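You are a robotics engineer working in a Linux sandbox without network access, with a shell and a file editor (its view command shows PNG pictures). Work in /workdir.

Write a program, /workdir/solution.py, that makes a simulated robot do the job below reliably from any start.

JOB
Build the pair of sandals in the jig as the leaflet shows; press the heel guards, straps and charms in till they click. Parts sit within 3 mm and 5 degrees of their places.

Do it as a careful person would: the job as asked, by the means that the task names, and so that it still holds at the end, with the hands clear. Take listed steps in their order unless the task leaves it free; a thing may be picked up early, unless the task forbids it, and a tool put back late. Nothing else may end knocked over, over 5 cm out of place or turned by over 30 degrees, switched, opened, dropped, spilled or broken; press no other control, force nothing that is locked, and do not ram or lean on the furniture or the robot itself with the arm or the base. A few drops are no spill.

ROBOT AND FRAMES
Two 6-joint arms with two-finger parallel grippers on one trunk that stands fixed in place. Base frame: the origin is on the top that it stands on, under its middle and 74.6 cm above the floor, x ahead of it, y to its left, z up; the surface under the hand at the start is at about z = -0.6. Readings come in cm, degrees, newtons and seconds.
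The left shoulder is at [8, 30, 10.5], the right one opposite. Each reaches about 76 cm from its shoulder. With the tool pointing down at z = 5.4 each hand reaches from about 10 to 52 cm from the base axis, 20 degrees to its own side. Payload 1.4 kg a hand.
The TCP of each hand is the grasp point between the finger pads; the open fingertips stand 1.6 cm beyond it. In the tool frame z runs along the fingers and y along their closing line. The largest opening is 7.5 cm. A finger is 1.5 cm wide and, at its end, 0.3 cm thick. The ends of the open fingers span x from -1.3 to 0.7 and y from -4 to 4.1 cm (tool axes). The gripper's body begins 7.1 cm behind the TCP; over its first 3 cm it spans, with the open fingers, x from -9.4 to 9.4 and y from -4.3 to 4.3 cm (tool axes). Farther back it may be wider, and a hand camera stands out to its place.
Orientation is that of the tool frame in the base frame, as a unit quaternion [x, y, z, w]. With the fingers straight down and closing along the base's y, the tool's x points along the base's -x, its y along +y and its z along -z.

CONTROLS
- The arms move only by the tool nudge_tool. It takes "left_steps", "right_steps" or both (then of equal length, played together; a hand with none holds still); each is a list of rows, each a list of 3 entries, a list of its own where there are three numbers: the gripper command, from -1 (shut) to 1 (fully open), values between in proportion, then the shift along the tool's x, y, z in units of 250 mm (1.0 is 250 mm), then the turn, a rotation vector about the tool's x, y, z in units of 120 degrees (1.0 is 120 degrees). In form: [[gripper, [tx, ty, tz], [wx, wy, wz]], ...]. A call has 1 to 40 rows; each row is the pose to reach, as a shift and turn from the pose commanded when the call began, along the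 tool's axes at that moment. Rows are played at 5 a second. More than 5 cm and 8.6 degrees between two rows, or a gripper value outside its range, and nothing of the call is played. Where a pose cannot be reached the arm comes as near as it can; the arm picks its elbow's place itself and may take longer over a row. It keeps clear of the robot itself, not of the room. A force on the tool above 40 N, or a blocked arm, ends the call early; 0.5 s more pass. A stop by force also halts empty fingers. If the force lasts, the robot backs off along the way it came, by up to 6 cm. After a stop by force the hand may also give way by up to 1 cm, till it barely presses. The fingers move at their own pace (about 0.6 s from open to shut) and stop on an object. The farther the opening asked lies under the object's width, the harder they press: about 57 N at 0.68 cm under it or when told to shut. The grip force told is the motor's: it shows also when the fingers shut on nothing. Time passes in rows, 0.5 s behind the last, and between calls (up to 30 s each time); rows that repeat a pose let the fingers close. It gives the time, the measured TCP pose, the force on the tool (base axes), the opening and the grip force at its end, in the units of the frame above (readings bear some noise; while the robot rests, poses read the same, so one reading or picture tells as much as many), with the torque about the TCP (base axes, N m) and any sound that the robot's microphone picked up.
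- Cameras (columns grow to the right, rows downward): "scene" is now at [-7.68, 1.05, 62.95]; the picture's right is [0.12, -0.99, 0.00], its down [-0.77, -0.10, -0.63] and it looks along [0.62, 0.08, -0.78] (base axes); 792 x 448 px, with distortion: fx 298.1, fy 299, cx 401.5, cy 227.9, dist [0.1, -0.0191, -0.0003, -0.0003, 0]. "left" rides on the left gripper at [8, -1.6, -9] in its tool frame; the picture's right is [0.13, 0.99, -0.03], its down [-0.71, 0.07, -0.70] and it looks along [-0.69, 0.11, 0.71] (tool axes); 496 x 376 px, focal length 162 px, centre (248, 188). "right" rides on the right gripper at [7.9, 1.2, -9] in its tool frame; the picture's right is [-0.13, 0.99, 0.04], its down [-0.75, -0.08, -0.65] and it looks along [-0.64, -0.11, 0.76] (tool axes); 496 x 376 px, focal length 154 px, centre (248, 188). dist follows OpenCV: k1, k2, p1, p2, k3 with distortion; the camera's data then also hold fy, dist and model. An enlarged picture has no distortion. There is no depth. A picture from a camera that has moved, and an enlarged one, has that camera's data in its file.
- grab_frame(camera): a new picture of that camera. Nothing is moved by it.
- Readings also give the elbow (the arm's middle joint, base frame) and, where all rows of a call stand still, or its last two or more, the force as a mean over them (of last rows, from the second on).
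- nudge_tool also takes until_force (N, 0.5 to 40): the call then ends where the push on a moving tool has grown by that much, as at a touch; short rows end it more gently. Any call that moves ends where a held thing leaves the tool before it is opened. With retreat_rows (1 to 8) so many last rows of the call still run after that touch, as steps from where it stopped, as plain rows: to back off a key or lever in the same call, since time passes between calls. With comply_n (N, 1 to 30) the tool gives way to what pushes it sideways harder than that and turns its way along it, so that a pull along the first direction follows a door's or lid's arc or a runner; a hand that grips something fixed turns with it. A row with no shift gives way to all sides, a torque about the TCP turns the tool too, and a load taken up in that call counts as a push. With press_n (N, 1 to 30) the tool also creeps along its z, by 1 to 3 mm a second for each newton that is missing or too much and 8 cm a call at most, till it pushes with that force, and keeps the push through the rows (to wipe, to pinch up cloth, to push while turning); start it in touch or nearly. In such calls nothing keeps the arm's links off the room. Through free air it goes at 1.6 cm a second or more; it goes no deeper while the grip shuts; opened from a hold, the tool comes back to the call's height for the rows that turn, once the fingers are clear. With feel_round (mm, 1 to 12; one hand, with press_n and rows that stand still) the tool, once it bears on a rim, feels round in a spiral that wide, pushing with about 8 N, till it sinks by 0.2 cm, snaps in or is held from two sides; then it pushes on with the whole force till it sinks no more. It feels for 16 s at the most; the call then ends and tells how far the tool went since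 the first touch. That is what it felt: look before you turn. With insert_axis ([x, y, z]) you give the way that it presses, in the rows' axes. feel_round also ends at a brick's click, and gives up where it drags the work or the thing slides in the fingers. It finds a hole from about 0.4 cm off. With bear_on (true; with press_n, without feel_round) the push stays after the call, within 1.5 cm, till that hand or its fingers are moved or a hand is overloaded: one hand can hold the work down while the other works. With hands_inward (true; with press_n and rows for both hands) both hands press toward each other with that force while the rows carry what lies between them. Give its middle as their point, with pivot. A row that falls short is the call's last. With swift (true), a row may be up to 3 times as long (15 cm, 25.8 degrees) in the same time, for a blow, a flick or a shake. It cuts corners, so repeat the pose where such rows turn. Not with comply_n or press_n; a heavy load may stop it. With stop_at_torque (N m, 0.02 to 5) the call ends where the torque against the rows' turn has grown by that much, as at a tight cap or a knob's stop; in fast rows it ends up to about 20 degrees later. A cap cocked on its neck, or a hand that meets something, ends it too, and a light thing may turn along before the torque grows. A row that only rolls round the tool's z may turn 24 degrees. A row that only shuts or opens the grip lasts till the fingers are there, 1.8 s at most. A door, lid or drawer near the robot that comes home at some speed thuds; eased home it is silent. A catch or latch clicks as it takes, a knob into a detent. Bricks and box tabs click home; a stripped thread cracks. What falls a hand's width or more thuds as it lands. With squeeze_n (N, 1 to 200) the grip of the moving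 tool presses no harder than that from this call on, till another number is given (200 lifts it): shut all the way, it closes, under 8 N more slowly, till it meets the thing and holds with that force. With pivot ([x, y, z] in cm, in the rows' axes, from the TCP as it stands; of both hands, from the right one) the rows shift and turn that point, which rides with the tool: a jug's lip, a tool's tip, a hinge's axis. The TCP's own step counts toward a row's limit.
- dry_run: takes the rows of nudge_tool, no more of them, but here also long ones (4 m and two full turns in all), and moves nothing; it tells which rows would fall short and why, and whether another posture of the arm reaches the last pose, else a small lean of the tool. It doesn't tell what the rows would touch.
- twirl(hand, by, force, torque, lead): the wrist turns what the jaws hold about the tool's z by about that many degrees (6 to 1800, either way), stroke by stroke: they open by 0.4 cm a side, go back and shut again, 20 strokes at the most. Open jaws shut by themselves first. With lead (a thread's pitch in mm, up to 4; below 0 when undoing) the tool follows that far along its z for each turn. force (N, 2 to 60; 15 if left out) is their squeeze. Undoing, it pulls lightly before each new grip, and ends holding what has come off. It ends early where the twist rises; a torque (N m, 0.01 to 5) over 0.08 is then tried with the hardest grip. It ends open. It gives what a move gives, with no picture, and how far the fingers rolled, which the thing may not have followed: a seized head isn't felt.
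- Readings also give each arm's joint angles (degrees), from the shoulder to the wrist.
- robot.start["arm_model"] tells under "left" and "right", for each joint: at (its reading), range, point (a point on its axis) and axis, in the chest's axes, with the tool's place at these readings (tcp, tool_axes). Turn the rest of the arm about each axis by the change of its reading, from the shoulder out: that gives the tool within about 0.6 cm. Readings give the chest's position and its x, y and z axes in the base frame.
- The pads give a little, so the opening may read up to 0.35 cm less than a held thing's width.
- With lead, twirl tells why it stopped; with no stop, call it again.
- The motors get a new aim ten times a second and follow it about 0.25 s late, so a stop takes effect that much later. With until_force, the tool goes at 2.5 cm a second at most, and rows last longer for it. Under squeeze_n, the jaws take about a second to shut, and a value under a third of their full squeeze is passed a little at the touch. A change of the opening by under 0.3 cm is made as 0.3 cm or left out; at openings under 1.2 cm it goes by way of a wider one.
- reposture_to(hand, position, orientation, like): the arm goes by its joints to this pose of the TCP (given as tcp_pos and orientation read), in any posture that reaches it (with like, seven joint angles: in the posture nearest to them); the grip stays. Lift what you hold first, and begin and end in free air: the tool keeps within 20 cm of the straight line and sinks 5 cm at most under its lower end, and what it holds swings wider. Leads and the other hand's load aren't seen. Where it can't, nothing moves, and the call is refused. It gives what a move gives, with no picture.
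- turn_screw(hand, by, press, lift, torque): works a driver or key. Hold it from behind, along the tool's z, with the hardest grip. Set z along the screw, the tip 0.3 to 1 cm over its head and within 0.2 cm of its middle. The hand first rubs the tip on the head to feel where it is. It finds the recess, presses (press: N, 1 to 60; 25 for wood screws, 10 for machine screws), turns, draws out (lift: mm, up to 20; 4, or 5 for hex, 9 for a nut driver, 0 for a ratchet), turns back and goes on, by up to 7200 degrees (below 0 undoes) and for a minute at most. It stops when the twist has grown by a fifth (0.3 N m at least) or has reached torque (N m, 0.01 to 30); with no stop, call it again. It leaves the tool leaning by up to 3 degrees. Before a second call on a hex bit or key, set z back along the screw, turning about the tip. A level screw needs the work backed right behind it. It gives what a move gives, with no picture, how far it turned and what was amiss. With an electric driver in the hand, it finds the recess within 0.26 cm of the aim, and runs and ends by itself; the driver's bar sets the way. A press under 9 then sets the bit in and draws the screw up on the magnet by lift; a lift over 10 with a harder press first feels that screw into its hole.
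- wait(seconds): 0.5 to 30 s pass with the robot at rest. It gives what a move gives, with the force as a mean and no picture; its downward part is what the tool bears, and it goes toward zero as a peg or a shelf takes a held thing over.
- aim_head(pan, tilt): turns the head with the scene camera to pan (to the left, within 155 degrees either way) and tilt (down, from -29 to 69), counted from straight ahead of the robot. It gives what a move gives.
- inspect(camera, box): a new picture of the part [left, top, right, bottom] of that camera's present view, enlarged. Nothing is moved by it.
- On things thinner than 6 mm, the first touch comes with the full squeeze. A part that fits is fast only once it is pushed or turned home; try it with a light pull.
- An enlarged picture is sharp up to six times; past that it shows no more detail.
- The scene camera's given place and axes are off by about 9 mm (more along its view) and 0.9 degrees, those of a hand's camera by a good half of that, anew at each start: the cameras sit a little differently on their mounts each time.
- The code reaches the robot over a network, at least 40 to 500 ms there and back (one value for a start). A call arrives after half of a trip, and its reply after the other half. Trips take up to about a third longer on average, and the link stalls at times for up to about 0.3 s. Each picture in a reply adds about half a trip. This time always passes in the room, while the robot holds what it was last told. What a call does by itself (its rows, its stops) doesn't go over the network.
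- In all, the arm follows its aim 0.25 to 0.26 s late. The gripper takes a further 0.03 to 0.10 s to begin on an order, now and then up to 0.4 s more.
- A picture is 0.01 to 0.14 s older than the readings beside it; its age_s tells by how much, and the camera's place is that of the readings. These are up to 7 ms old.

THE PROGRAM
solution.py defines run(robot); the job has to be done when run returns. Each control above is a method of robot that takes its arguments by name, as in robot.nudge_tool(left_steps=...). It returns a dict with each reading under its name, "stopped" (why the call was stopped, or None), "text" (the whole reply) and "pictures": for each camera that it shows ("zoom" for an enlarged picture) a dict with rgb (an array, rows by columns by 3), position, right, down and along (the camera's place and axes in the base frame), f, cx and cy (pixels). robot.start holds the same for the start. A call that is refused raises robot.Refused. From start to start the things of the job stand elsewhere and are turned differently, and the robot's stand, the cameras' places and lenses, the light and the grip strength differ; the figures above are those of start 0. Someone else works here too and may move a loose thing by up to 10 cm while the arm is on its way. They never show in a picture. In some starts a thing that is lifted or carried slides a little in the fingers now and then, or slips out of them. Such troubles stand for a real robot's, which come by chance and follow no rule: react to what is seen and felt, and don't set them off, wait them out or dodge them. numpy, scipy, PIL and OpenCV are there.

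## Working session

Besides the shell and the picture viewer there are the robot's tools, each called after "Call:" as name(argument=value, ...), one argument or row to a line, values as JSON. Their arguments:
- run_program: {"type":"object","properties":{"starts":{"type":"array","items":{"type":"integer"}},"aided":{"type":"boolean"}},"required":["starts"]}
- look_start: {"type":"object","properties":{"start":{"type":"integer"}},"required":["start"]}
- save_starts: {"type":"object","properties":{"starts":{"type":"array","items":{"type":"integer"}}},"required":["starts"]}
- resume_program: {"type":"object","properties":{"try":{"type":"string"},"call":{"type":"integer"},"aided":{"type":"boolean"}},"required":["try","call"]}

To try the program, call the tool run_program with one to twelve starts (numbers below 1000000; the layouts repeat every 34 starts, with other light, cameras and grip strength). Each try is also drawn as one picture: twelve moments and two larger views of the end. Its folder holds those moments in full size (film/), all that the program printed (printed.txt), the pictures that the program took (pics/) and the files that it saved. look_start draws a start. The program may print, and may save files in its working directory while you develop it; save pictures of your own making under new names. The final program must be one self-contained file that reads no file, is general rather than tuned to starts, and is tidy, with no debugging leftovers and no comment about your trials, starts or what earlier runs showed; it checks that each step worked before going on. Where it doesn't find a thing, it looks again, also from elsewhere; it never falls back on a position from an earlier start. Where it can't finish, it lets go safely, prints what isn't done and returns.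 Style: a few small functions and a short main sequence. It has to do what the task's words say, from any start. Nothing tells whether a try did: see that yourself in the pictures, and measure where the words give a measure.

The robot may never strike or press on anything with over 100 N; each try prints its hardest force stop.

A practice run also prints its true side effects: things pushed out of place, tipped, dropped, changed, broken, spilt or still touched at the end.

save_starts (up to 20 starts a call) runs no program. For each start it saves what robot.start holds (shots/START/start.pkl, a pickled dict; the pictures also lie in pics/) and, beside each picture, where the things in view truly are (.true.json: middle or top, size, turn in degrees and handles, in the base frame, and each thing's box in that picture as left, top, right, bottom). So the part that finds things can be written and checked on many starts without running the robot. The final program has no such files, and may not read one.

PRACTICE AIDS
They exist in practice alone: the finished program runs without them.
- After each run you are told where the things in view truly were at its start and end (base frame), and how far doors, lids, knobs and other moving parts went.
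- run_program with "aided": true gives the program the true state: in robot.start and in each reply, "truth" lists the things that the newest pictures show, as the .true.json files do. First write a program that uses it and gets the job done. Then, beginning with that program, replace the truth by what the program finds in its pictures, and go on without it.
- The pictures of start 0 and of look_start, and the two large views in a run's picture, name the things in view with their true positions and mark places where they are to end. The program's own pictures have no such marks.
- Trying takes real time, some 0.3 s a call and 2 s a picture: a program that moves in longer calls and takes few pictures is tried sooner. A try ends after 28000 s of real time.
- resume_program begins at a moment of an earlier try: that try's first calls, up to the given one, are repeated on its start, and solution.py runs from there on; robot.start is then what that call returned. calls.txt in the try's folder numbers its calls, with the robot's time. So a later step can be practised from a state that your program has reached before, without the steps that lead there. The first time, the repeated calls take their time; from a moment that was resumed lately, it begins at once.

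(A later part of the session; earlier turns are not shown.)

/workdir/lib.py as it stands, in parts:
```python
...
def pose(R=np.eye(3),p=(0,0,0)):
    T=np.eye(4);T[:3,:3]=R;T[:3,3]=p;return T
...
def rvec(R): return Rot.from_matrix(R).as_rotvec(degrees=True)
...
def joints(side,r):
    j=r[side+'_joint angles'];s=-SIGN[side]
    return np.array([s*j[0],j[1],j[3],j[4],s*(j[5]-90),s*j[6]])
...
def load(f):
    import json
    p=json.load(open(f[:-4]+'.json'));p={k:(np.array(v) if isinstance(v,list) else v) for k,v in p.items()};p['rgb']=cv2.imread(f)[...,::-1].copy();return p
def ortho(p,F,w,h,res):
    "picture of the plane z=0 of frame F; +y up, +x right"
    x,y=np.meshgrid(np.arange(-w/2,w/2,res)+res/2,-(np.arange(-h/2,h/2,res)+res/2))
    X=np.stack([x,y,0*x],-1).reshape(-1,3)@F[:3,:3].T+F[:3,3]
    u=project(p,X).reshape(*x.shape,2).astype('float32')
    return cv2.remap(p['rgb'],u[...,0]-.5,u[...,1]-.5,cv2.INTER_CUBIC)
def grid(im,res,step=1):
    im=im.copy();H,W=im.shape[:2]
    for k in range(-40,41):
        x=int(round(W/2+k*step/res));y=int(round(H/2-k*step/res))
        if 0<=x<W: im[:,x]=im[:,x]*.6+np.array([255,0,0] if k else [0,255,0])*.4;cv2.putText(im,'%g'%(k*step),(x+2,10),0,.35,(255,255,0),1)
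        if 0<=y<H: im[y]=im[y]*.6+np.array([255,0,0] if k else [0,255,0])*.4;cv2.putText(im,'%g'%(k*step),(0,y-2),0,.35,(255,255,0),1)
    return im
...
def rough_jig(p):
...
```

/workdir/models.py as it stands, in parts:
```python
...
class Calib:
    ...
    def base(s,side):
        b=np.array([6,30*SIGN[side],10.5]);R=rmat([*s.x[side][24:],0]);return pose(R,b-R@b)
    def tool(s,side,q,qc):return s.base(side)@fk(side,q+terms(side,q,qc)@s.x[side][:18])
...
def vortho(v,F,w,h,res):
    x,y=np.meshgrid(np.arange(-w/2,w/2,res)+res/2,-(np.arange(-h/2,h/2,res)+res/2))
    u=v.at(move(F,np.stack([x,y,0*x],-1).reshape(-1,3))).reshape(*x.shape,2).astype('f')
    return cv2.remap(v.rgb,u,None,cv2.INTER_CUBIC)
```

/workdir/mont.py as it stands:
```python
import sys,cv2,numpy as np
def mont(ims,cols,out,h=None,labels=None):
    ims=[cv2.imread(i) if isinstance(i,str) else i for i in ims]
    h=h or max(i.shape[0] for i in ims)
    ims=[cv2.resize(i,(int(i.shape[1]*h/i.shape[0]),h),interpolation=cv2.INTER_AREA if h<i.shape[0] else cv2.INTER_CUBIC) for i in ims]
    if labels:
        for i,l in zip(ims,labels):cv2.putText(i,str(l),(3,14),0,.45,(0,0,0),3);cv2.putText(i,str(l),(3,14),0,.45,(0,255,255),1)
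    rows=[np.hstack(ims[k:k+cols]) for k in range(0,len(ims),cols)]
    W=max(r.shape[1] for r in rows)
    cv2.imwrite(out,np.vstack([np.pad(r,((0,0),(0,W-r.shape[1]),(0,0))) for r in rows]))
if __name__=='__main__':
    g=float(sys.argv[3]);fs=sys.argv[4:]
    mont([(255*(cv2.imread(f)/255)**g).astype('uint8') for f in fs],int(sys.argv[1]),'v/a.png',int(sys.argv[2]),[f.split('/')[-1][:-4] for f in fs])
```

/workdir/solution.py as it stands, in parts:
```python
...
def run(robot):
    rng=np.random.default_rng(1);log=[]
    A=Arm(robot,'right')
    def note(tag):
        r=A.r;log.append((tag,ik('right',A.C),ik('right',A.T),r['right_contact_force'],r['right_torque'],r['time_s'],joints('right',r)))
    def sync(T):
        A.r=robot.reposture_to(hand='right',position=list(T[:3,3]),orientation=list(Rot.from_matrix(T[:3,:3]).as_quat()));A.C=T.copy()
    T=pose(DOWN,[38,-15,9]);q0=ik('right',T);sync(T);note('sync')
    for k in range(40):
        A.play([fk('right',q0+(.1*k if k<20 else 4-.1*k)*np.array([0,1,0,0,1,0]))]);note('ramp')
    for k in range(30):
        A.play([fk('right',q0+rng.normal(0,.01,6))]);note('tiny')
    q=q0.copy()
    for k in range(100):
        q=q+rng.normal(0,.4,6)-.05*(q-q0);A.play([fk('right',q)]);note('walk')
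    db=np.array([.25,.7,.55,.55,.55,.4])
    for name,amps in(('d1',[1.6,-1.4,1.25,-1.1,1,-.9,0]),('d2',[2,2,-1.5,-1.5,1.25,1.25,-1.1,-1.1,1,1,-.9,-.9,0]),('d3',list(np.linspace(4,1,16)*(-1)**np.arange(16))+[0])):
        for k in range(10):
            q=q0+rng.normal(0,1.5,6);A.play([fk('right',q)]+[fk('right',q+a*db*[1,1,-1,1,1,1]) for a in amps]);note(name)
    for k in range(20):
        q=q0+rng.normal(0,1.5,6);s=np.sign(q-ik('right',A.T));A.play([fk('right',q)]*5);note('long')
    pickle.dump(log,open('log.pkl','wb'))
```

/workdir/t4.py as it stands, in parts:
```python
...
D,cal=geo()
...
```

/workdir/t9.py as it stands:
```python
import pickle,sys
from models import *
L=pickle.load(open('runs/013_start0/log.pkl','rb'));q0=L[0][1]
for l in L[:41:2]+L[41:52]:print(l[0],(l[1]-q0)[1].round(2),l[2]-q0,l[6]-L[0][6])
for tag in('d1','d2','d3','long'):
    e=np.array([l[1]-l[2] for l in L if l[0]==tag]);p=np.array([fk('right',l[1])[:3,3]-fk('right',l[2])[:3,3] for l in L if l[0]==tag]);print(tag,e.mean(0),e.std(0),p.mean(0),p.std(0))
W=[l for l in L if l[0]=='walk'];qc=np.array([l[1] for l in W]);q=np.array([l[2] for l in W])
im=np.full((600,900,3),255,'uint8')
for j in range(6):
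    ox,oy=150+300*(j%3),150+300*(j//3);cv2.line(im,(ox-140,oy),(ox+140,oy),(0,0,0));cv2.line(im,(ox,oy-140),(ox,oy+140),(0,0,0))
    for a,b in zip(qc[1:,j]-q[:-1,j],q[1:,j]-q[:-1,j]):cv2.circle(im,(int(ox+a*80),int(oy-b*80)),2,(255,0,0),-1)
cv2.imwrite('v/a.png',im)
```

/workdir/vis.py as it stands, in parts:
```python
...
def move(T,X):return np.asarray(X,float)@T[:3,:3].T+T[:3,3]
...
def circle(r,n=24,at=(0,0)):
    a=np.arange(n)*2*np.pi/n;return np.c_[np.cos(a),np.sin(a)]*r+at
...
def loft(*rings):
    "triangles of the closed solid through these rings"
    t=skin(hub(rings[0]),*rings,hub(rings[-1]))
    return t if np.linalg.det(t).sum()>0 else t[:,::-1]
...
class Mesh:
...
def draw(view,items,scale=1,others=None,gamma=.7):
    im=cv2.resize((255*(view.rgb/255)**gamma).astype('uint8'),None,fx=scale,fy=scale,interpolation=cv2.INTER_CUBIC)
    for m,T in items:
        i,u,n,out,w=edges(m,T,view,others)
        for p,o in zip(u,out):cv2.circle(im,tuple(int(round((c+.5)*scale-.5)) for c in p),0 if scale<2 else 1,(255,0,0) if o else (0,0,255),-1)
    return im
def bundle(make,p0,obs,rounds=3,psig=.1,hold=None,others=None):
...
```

View /workdir/v/a.png

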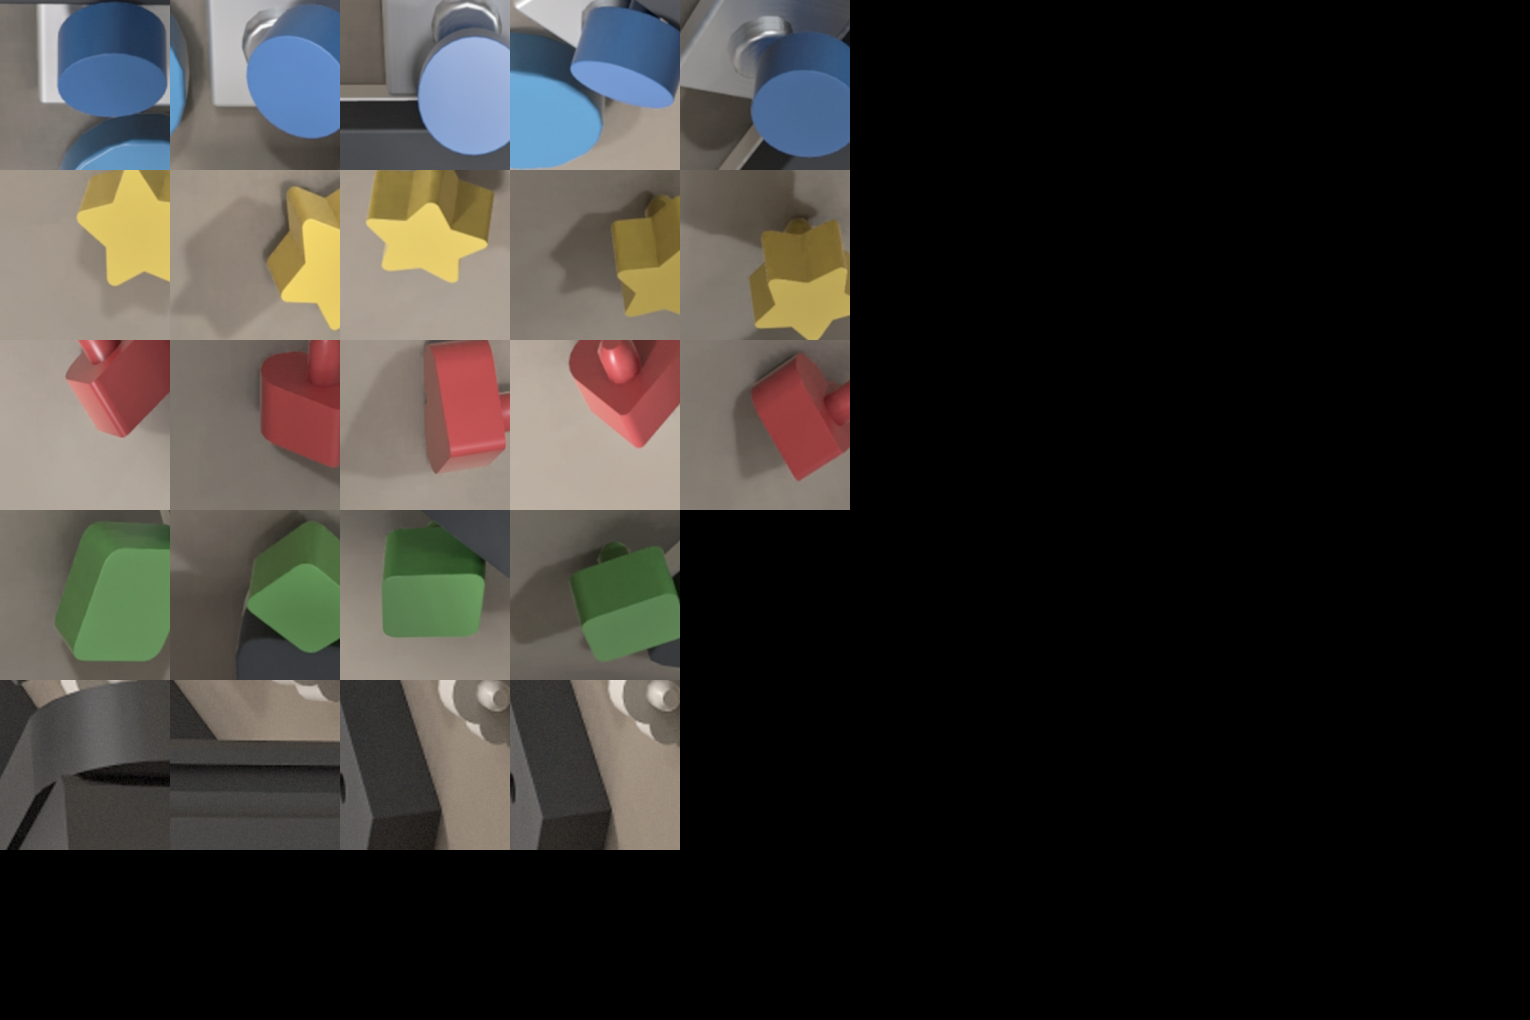

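```bash
cd /workdir && python3 - <<'E'
s=open('solution.py').read()
s=s.replace("rng.normal(0,1.5,6)","rng.uniform(-1.2,1.2,6)").replace("joints('right',r)))","joints('right',r)));pickle.dump(log,open('log.pkl','wb'))").replace("np.linspace(4,1,16)","np.linspace(3,1,16)")
open('solution.py','w').write(s)
E
sed -i 's/013_start0/014_start0/' t9.py
```

```text
(no output)
```

Call:
run_program(
  starts=[0],
)

```text
start 0: the program ran to its end; ended at 269 s after 221 calls; force stops 0; side effects: none; picture: runs/014_start0/film.png
truly, at the start (base frame, cm): left-foot sandal sole middle [42.6, -45.7, 0.5], turned -108.0 degrees; round heel cushion middle [41.9, 19.6, -0.2], turned 24.0 degrees; square toe cushion middle [21.4, 4.5, -0.2], turned 162.0 degrees; left-foot footbed middle [20.2, 20.3, -0.1], turned 94.0 degrees; right-foot sandal sole middle [35.5, 40.5, 0.5], turned -61.0 degrees; round heel cushion middle [38.9, -17.7, -0.2], turned -42.0 degrees; square toe cushion middle [46.6, -20.1, -0.2], turned 146.0 degrees; right-foot footbed middle [58.6, -26.1, -0.1], turned 175.0 degrees; orange heel guard middle [33.8, -26.8, 0.5], turned 134.0 degrees; orange sandal strap middle [33.3, 15.5, 1.7], turned 85.0 degrees; yellow star charm middle [21.1, -10.3, 0.1], turned -25.0 degrees; blue ball charm middle [38.1, -14.3, 0.5], turned 117.0 degrees; white cloud charm middle [45.8, 10.0, 0.0], turned 38.0 degrees; teal heel guard middle [15.2, -7.8, 0.5], turned -8.0 degrees; teal sandal strap middle [17.3, -31.9, 1.7], turned -153.0 degrees; purple flower charm middle [60.1, -26.5, 1.0], turned 105.0 degrees
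truly, at the end (base frame, cm): left-foot sandal sole middle [42.6, -45.7, 0.5], turned -108.0 degrees; round heel cushion middle [41.9, 19.6, -0.2], turned 24.0 degrees; square toe cushion middle [21.4, 4.5, -0.2], turned 162.0 degrees; left-foot footbed middle [20.2, 20.3, -0.1], turned 94.0 degrees; right-foot sandal sole middle [35.5, 40.5, 0.5], turned -61.0 degrees; round heel cushion middle [38.9, -17.7, -0.2], turned -42.0 degrees; square toe cushion middle [46.6, -20.1, -0.2], turned 146.0 degrees; right-foot footbed middle [58.6, -26.1, -0.1], turned 175.0 degrees; orange heel guard middle [33.8, -26.8, 0.5], turned 134.0 degrees; orange sandal strap middle [33.3, 15.5, 1.7], turned 85.0 degrees; yellow star charm middle [21.1, -10.3, 0.1], turned -25.0 degrees; blue ball charm middle [38.1, -14.3, 0.5], turned 117.0 degrees; white cloud charm middle [45.8, 10.0, 0.0], turned 38.0 degrees; teal heel guard middle [15.2, -7.8, 0.5], turned -8.0 degrees; teal sandal strap middle [17.3, -31.9, 1.7], turned -153.0 degrees; red heart charm middle [23.9, -16.1, 0.1], turned -114.0 degrees
```

```bash
cd /workdir && rm v/a.png; python3 t9.py
```

```text
sync 0.0 [-0.1  -0.58 -0.54  0.39 -0.57 -0.33] [0. 0. 0. 0. 0. 0.]
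ramp 0.1 [-0.07 -0.55 -0.47  0.29 -0.57 -0.41] [ 0.   0.1  0.1 -0.1  0.   0. ]
ramp 0.3 [-0.08 -0.62 -0.22  0.16 -0.46 -0.31] [ 0.   0.1  0.1 -0.1  0.  -0.1]
ramp 0.5 [-0.   -0.33 -0.03  0.28 -0.21 -0.23] [ 0.1  0.3  0.5 -0.1  0.3  0.1]
ramp 0.7 [-0.03 -0.06 -0.1   0.33 -0.19 -0.26] [ 0.1  0.5  0.5 -0.1  0.3  0.1]
ramp 0.9 [-0.09  0.07  0.05  0.13  0.02 -0.32] [ 0.   0.7  0.5 -0.1  0.5  0. ]
ramp 1.1 [ 0.    0.25 -0.11  0.3   0.19 -0.23] [ 0.1  0.8  0.5 -0.1  0.7  0.1]
ramp 1.3 [-0.07  0.59  0.06  0.13  0.42 -0.29] [ 0.   1.2  0.5 -0.1  0.9  0. ]
ramp 1.5 [-0.06  0.8   0.07  0.19  1.06 -0.28] [ 0.   1.4  0.6 -0.1  1.5  0. ]
ramp 1.7 [-0.04  0.73  0.17  0.    0.99 -0.27] [ 0.   1.4  0.6 -0.2  1.5  0. ]
ramp 1.9 [-0.02  0.85  0.16  0.03  1.31 -0.23] [ 0.1  1.5  0.6 -0.2  1.8  0. ]
ramp 1.9 [-0.05  1.06  0.18  0.09  1.44 -0.26] [ 0.1  1.8  0.6 -0.2  2.   0. ]
ramp 1.7 [-0.03  1.13  0.19  0.01  1.43 -0.13] [ 0.   1.9  0.5 -0.2  1.9  0.1]
ramp 1.5 [-0.04  1.34 -0.04  0.24  1.35 -0.36] [ 0.1  1.9  0.5 -0.1  1.9  0. ]
ramp 1.3 [-0.03  1.32 -0.02  0.25  1.35 -0.36] [ 0.1  1.9  0.5 -0.1  1.9  0. ]
ramp 1.1 [ 0.02  1.25 -0.13  0.17  1.33 -0.19] [ 0.1  1.9  0.4 -0.1  1.9  0.1]
ramp 0.9 [ 0.01  1.18 -0.07  0.03  1.27 -0.21] [ 0.1  1.8  0.4 -0.3  1.8  0.1]
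ramp 0.7 [ 0.15  1.17 -0.04  0.01  1.27 -0.18] [ 0.2  1.8  0.4 -0.3  1.8  0.1]
ramp 0.5 [-0.02  1.15  0.27 -0.04  0.93 -0.24] [ 0.1  1.8  0.7 -0.3  1.5  0.1]
ramp 0.3 [ 0.02  1.21 -0.02  0.17  0.92 -0.2 ] [ 0.1  1.8  0.6 -0.2  1.5  0.1]
ramp 0.1 [ 0.04  1.1   0.12 -0.05  0.76 -0.3 ] [ 0.2  1.8  0.6 -0.3  1.3  0.1]
tiny 0.01 [ 0.09  1.18 -0.03  0.14  0.71 -0.24] [ 0.2  1.7  0.6 -0.3  1.2  0.1]
tiny 0.01 [ 0.06  1.18  0.    0.1   0.71 -0.28] [ 0.2  1.8  0.6 -0.3  1.2  0.1]
tiny -0.0 [ 0.02  1.12  0.08 -0.02  0.76 -0.2 ] [ 0.1  1.7  0.6 -0.3  1.2  0.1]
tiny -0.0 [ 0.02  1.12  0.08 -0.02  0.76 -0.2 ] [ 0.1  1.7  0.6 -0.3  1.2  0.1]
tiny -0.02 [ 0.02  1.12  0.08 -0.02  0.76 -0.2 ] [ 0.1  1.7  0.6 -0.3  1.2  0.1]
tiny -0.01 [ 0.02  1.12  0.08 -0.02  0.76 -0.2 ] [ 0.1  1.7  0.6 -0.3  1.2  0.1]
tiny -0.02 [-0.03  1.18  0.01  0.09  0.71 -0.25] [ 0.1  1.8  0.6 -0.3  1.2  0.1]
tiny -0.01 [-0.09  1.12  0.09 -0.04  0.76 -0.19] [ 0.   1.7  0.6 -0.3  1.2  0.1]
tiny 0.01 [-0.02  0.99  0.18 -0.1   0.8  -0.12] [ 0.   1.7  0.6 -0.3  1.2  0.1]
tiny -0.01 [ 0.02  1.02  0.14 -0.09  0.8  -0.2 ] [ 0.1  1.7  0.6 -0.4  1.2  0.1]
tiny 0.0 [-0.01  1.12  0.03  0.03  0.76 -0.23] [ 0.1  1.7  0.6 -0.3  1.2  0.1]
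d1 [ 0.   -0.23  0.04 -0.04 -0.05  0.07] [0.09 0.23 0.24 0.19 0.09 0.12] [-0.    0.02  0.12] [0.09 0.07 0.14]
d2 [-0.03 -0.22 -0.11  0.06 -0.01  0.15] [0.11 0.13 0.28 0.24 0.07 0.1 ] [0.03 0.01 0.17] [0.04 0.07 0.15]
d3 [ 0.01 -0.22 -0.01 -0.03 -0.04  0.21] [0.04 0.11 0.26 0.23 0.09 0.13] [0.01 0.04 0.13] [0.06 0.04 0.07]
long [-0.04 -0.3   0.28 -0.11 -0.07  0.1 ] [0.23 0.66 0.38 0.36 0.41 0.26] [-0.06 -0.02  0.07] [0.19 0.18 0.39]
```

View /workdir/v/a.png

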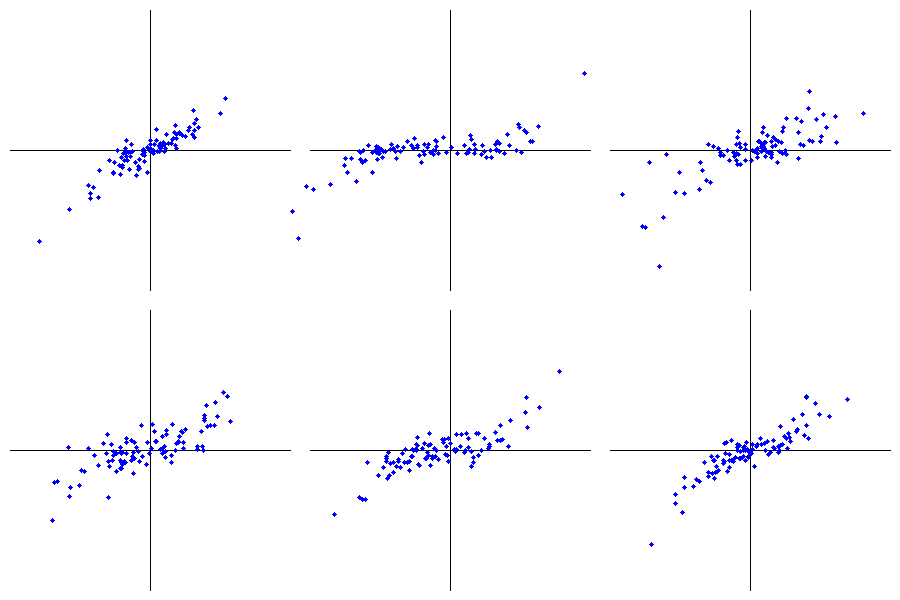

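Call:
save_starts(
  starts=[34,35,68,69],
)

```text
shots/34: start.pkl, pics/000_scene.true.json, pics/000_right.true.json, pics/000_left.true.json
shots/35: start.pkl, pics/000_scene.true.json, pics/000_right.true.json, pics/000_left.true.json
shots/68: start.pkl, pics/000_scene.true.json, pics/000_right.true.json, pics/000_left.true.json
shots/69: start.pkl, pics/000_scene.true.json, pics/000_right.true.json, pics/000_left.true.json
```

```bash
cd /workdir
cat > t9.py <<'E'
import json,glob,collections,numpy as np
def things(s):
    seen={}
    for f in glob.glob(f'shots/{s}/pics/*.true.json'):
        for t in json.load(open(f))['things']:seen[t['name'],tuple(t['centre'])]=t
    return list(seen.values())
if __name__=='__main__':
  for s in(0,34,68,1,35,69):print(s,[(t['name'].split()[0][:5]+t['name'].split()[-1][:2],*[round(c) for c in t['centre'][:2]],int(t['yaw'])) for t in things(s)][:9])
  R=collections.defaultdict(list)
  for s in list(range(36))+[68,69]:
    for t in things(s):
        x,y=t['centre'][:2];R[t['name'].split()[-1]].append((round(np.hypot(x-6,abs(y)-30)),s))
  for k,v in R.items():v.sort();print(k,len(v),v[:5],v[-12:])
E
python3 t9.py
```

```text
0 [('left-so', 43, -46, -108), ('roundcu', 42, 20, 24), ('squarcu', 21, 4, 162), ('left-fo', 20, 20, 94), ('rightso', 36, 40, -61), ('roundcu', 39, -18, -42), ('squarcu', 47, -20, 146), ('rightfo', 59, -26, 175), ('oranggu', 34, -27, 134)]
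34 [('left-so', 43, -46, -108), ('roundcu', 42, 20, 24), ('squarcu', 21, 4, 162), ('left-fo', 20, 20, 94), ('rightso', 36, 40, -61), ('roundcu', 39, -18, -42), ('squarcu', 47, -20, 146), ('rightfo', 59, -26, 175), ('oranggu', 34, -27, 134)]
68 [('left-so', 43, -46, -108), ('roundcu', 42, 20, 24), ('squarcu', 21, 4, 162), ('left-fo', 20, 20, 94), ('rightso', 36, 40, -61), ('roundcu', 39, -18, -42), ('squarcu', 47, -20, 146), ('rightfo', 59, -26, 175), ('oranggu', 34, -27, 134)]
1 [('left-so', 28, -40, -111), ('roundcu', 10, 5, 33), ('squarcu', 25, -20, 25), ('left-fo', 33, 32, -106), ('rightso', 32, 45, 136), ('roundcu', 20, 23, -7), ('squarcu', 21, -7, 34), ('rightfo', -2, -14, 34), ('oranggu', 41, -30, -48)]
35 [('left-so', 28, -40, -111), ('roundcu', 10, 5, 33), ('squarcu', 25, -20, 25), ('left-fo', 33, 32, -106), ('rightso', 32, 45, 136), ('roundcu', 20, 23, -7), ('squarcu', 21, -7, 34), ('rightfo', -2, -14, 34), ('oranggu', 41, -30, -48)]
69 [('left-so', 28, -40, -111), ('roundcu', 10, 5, 33), ('squarcu', 25, -20, 25), ('left-fo', 33, 32, -106), ('rightso', 32, 45, 136), ('roundcu', 20, 23, -7), ('squarcu', 21, -7, 34), ('rightfo', -2, -14, 34), ('oranggu', 41, -30, -48)]
sole 75 [(16, 8), (16, 20), (17, 27), (18, 3), (18, 5)] [(47, 20), (47, 30), (48, 2), (48, 11), (48, 15), (48, 21), (48, 24), (49, 3), (49, 9), (49, 29), (55, 32), (61, 5)]
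cushion 149 [(9, 9), (9, 21), (9, 23), (9, 30), (10, 8)] [(52, 17), (52, 20), (52, 26), (53, 4), (54, 32), (55, 22), (55, 29), (56, 15), (59, 5), (61, 17), (62, 12), (64, 5)]
footbed 76 [(13, 16), (13, 26), (15, 7), (15, 27), (16, 17)] [(42, 10), (42, 13), (43, 20), (43, 30), (44, 26), (44, 33), (45, 30), (50, 28), (51, 20), (53, 0), (53, 34), (53, 68)]
guard 75 [(9, 18), (13, 1), (13, 35), (13, 69), (14, 19)] [(54, 2), (55, 23), (56, 14), (57, 9), (57, 21), (57, 30), (59, 9), (59, 12), (60, 19), (60, 20), (60, 28), (62, 11)]
strap 76 [(11, 0), (11, 34), (11, 68), (13, 4), (14, 29)] [(50, 4), (50, 11), (53, 21), (56, 18), (57, 10), (57, 26), (59, 2), (59, 32), (60, 8), (60, 25), (62, 33), (64, 24)]
charm 157 [(12, 23), (15, 20), (18, 5), (18, 7), (19, 11)] [(58, 27), (58, 30), (58, 33), (59, 28), (59, 29), (60, 30), (61, 2), (61, 9), (62, 5), (63, 16), (63, 32), (64, 11)]
```

```bash
cd /workdir && cat > t10.py <<'E'
from models import *
from mont import mont
from t9 import things
import pickle
ims=[];S=[2,5,9,11,12,16,21,24,28,30,32,33]
for s in S:
    p=pickle.load(open(f'shots/{s}/start.pkl','rb'))['pictures']['scene'];J,sc=rough_jig(p)
    F=pose(J[:3,:3],J[:3,3]-[0,0,1]);im=ortho(p,F,160,120,.4);im=np.ascontiguousarray((255*(im/255)**.7).astype('uint8'))
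    for X,c in [(t['centre'],(255,0,255)) for t in things(s)]+[([6,30,0],(255,0,0)),([6,-30,0],(255,0,0))]:
        x=move(inv(F),X);cv2.circle(im,(int(200+x[0]/.4),int(150-x[1]/.4)),2,c,-1)
    ims.append(im[...,::-1].copy())
mont(ims,4,'v/a.png',labels=S)
E
python3 t10.py
```

```text
(no output)
```

View /workdir/v/a.png

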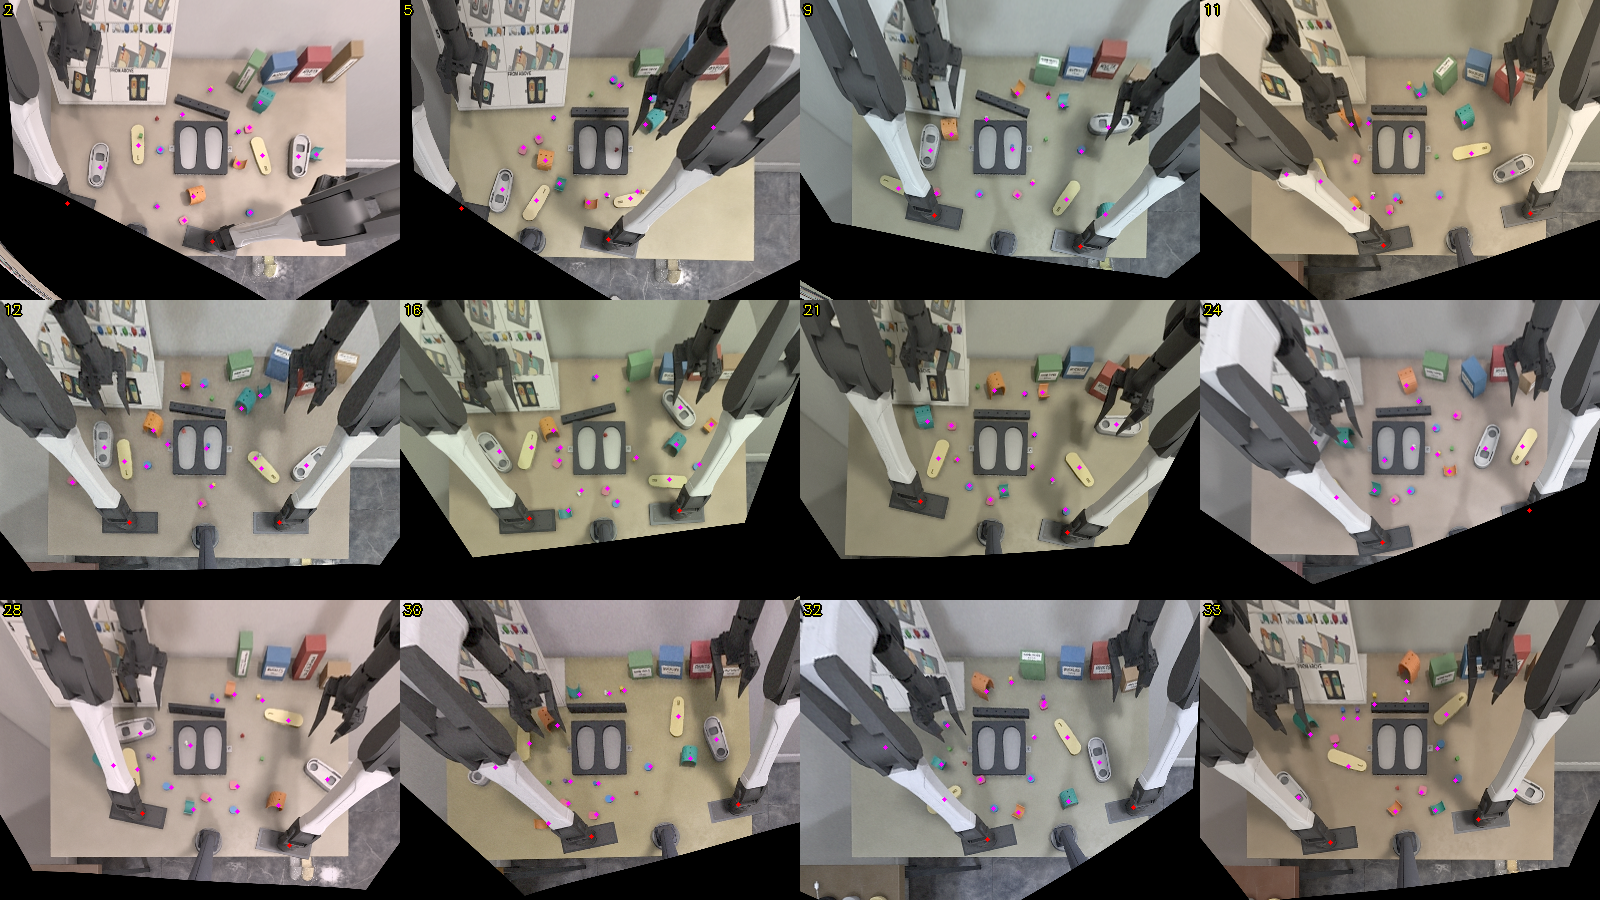

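```bash
cd /workdir
cat > t8.py <<'E'
from t4 import *
G=[e for e in D if e['tag']=='finger'];O=[e for e in D if e['tag']=='own'];print(len(G),[e['w'] for e in O])
ims=[(255*(e['v'].rgb[...,::-1]/255)**.55).astype('uint8') for e in [G[i] for i in(0,2,4,5,7,9,11,12,13)]+O]
mont(ims,4,'v/a.png',300)
E
python3 t8.py
```

```text
14 [{'left': 7.46, 'right': 7.49}, {'left': 7.46, 'right': 0.0}, {'left': 7.46, 'right': 1.9}]
```

View /workdir/v/a.png

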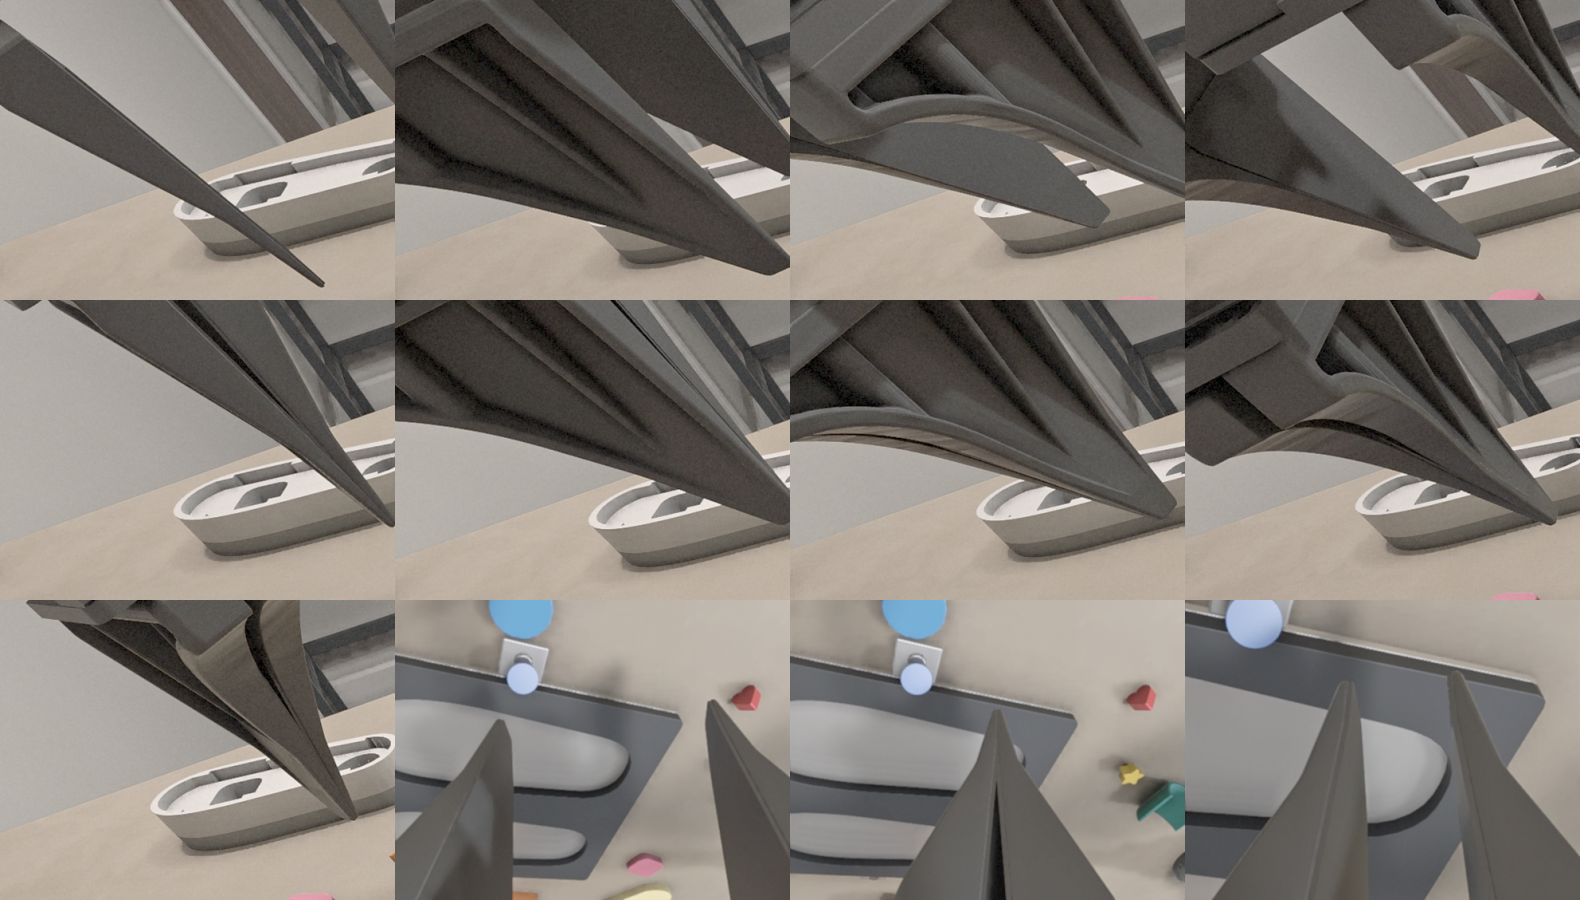

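```bash
cd /workdir && cat > t8.py <<'E'
from t4 import *
G=[e for e in D if e['tag']=='finger'];ims=[]
for i,R in((9,rot('x',-90)),(10,rot('x',-90)),(11,rot('x',-90)),(7,rot('z',90)@rot('x',-90)),(13,rot('z',90)@rot('x',-90))):
    e=G[i];T=cal.tool('right',e['q']['right'],e['qc']['right']);print(i,move(inv(T),e['v'].T[:3,3]))
    im=vortho(e['v'],T@pose(R,[0,0,-2]),10,10,.02);ims.append(grid((255*(im/255)**.55).astype('uint8'),.02)[...,::-1].copy())
mont(ims,3,'v/a.png')
E
python3 t8.py
```

```text
9 [17.657 38.842 -9.478]
10 [-0.528 42.74  -9.792]
11 [-24.542  35.033  -9.973]
7 [42.016  4.998 -9.786]
13 [-41.122 -10.941 -10.645]
```

View /workdir/v/a.png

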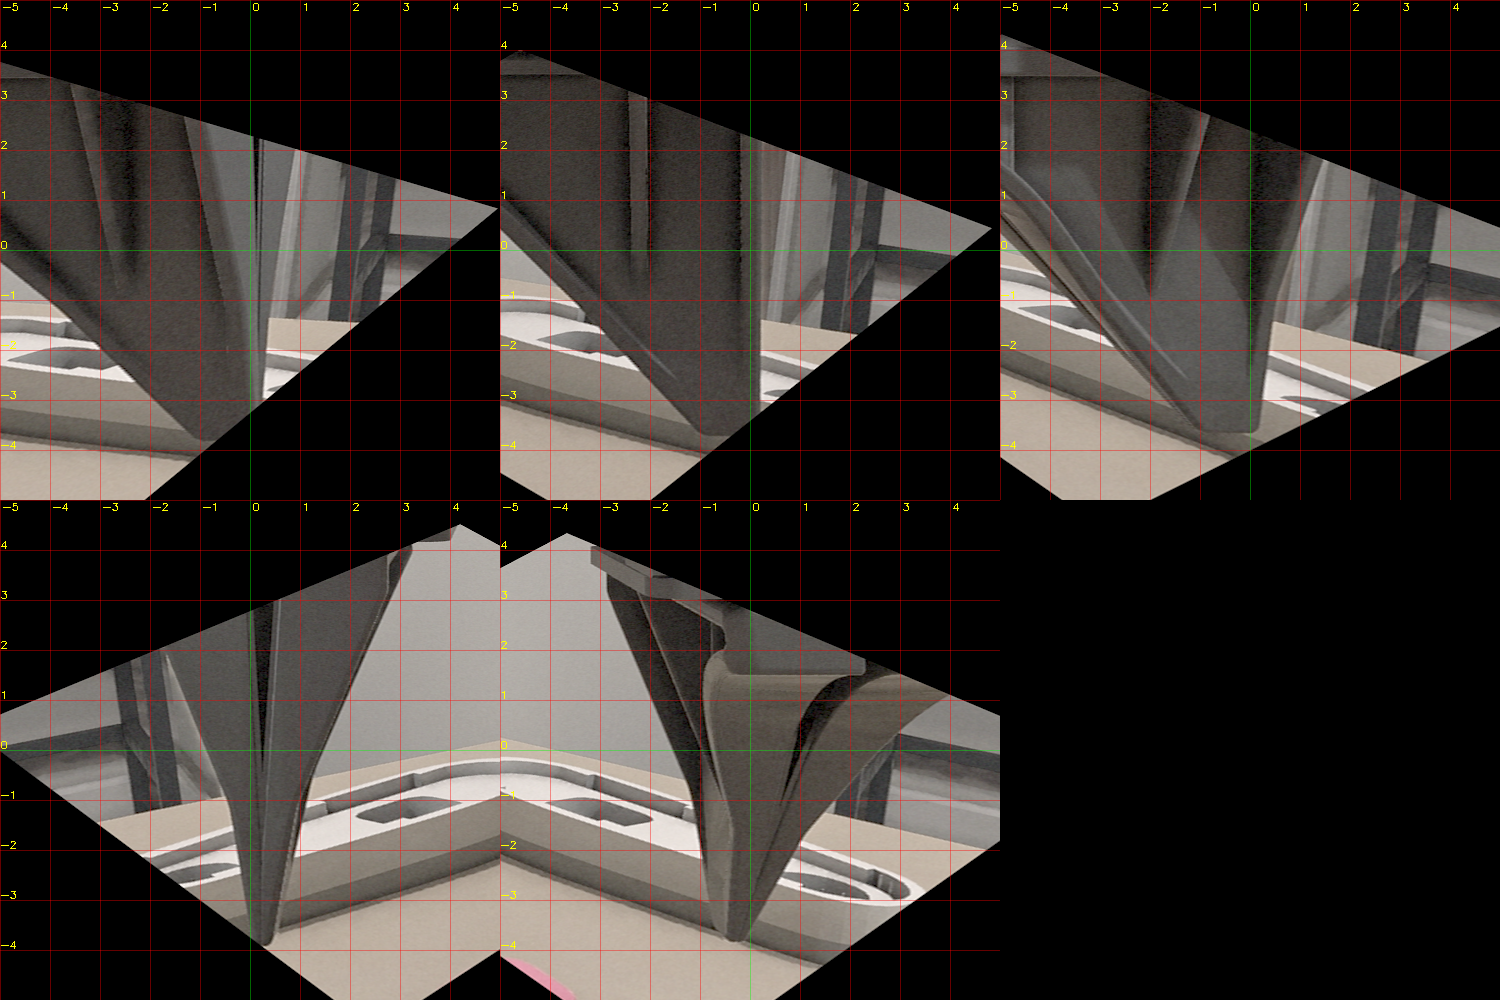

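```bash
cd /workdir && cat > t11.py <<'E'
from t4 import *
def fingers(width,like=None,**k):
    rows=[(1.6,k['b0'],k['f'],k['i0'],k['o0']),(k['z1'],k['b1'],k['f'],k['i1'],k['o1']),(-3,-5,k['f'],k['i2'],k['o2']),(-5.2,-8.5,k['f'],k['i3'],k['o3'])]
    return Mesh([loft(*[np.array([(b,s*(i+width/2),z),(f,s*(i+width/2),z),(f,s*(o+width/2),z),(b,s*(o+width/2),z)]) for z,b,f,i,o in rows]) for s in(1,-1)],.2,like,keep=lambda P:P[:,2]>-3)
P=dict(b0=(-.65,.1),f=(.5,.1),i0=(.005,.002),o0=(.16,.05),z1=(-1.1,.2),b1=(-3.1,.2),i1=(.04,.05),o1=(.62,.1),i2=(.15,.1),o2=(1.5,.2),i3=(.28,.05),o3=(2.55,.1))
names=list(P);p=np.array([P[k][0] for k in names]);ps=np.array([P[k][1] for k in names])
G=[e for e in D if e['tag'] in('own','finger')]
# joint refinement over the three widths
for it in range(6):
    dp=[];ims=[];Hs=0;gs=0
    for w in(7.49,0,1.9):
        mk=lambda p,like:fingers(w,like,**dict(zip(names,p)));m=mk(p,None);obs=[]
        for e in G:
            if abs(e['w']['right']-w)<.1:
                T=cal.tool('right',e['q']['right'],e['qc']['right']);own=e['tag']=='own';sig=(.05,.08,.05,.2,.2,.2) if own else (.4,.4,.4,.3,.3,.3)
                F,sc=fit(m,T,[e['v']],sig,levels=(8,4,2,1));obs.append([F,[e['v']],sig,T])
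                if own:
                    E=inv(T)@F;ims.append(draw(e['v'],[(m,F)])[...,::-1].copy())
                    if it==5:print(w,sc,E[:3,3],rvec(E[:3,:3]))
                elif len(obs)==3:ims.append(draw(e['v'],[(m,F)])[...,::-1].copy())
        import io,contextlib
        with contextlib.redirect_stdout(io.StringIO()):q,sd=bundle(mk,p,obs,1,ps)
        Hs=Hs+1/sd**2;gs=gs+q/sd**2
    p=gs/Hs
print({k:round(float(x),2) for k,x in zip(names,p)});mont(ims,3,'v/a.png')
E
python3 t11.py
```

```text
7.49 0.45129498003409685 [ 0.298  0.014 -0.153] [-0.021 -0.121 -0.032]
0 0.3666581889909482 [-0.022 -0.021  0.009] [-0.038 -0.072  0.134]
1.9 0.3438880080731459 [0.225 0.01  0.033] [-0.038  0.043  0.07 ]
{'b0': -0.82, 'f': 0.34, 'i0': 0.01, 'o0': 0.21, 'z1': -1.13, 'b1': -3.28, 'i1': 0.08, 'o1': 0.68, 'i2': 0.21, 'o2': 1.48, 'i3': 0.28, 'o3': 2.55}
```

View /workdir/v/a.png

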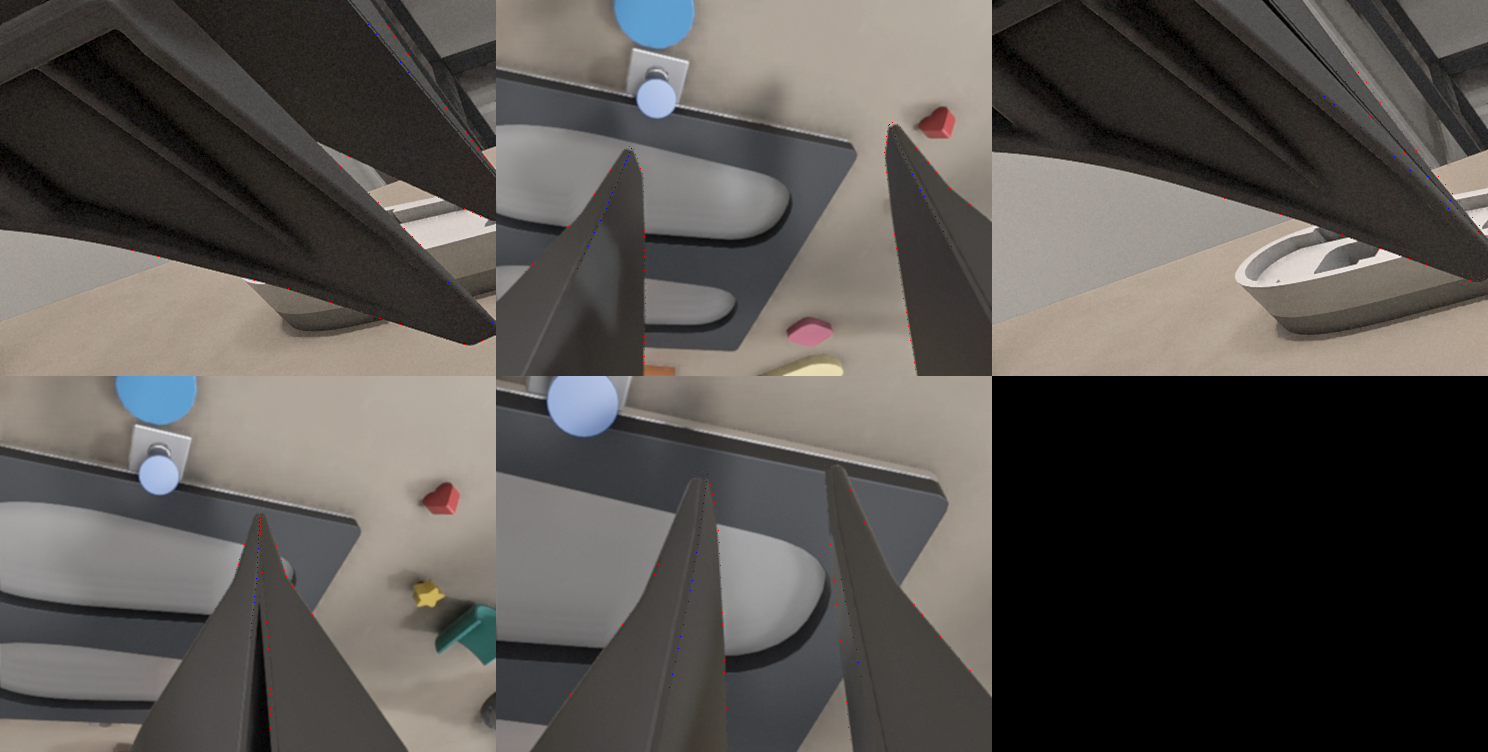

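```bash
cd /workdir
cat > t8.py <<'E'
from lib import *
from mont import mont
im=cv2.imread('runs/005_start0/pics/007_zoom.png');g=cv2.cvtColor(im,cv2.COLOR_BGR2GRAY)
m=(g<70).astype('uint8');m[:230]=0;n,l,st,_=cv2.connectedComponentsWithStats(m);k=1+st[1:,4].argmax()
c=max(cv2.findContours((l==k).astype('uint8'),cv2.RETR_EXTERNAL,cv2.CHAIN_APPROX_NONE)[0],key=len)[:,0].astype(float)
src=np.float32([[271,235],[425,256],[407,411],[256,386]])
L=[]
for a,b in zip(src,np.roll(src,-1,0)):
    t=(b-a)/np.linalg.norm(b-a);s=(c-a)@t;d=(c-a)@[-t[1],t[0]];p=c[(abs(d)<2)&(s>10)&(s<np.linalg.norm(b-a)-10)];v=cv2.fitLine(np.float32(p),cv2.DIST_HUBER,0,.01,.01).ravel();L.append(np.cross([v[2],v[3],1],[v[0],v[1],0]))
src=np.float32([(lambda x:x[:2]/x[2])(np.cross(L[i-1],L[i])) for i in range(4)])
H=cv2.getPerspectiveTransform(src,np.float32([[2,2],[698,2],[698,698],[2,698]]))
a=grid(cv2.warpPerspective(im,H,(700,700),flags=cv2.INTER_CUBIC),.03)
b=cv2.resize(cv2.imread('runs/005_start0/pics/004_zoom.png')[305:447,260:545],None,fx=3,fy=3,interpolation=cv2.INTER_CUBIC)
mont([a,b],2,'v/a.png',700)
E
python3 t8.py
```

```text
(no output)
```

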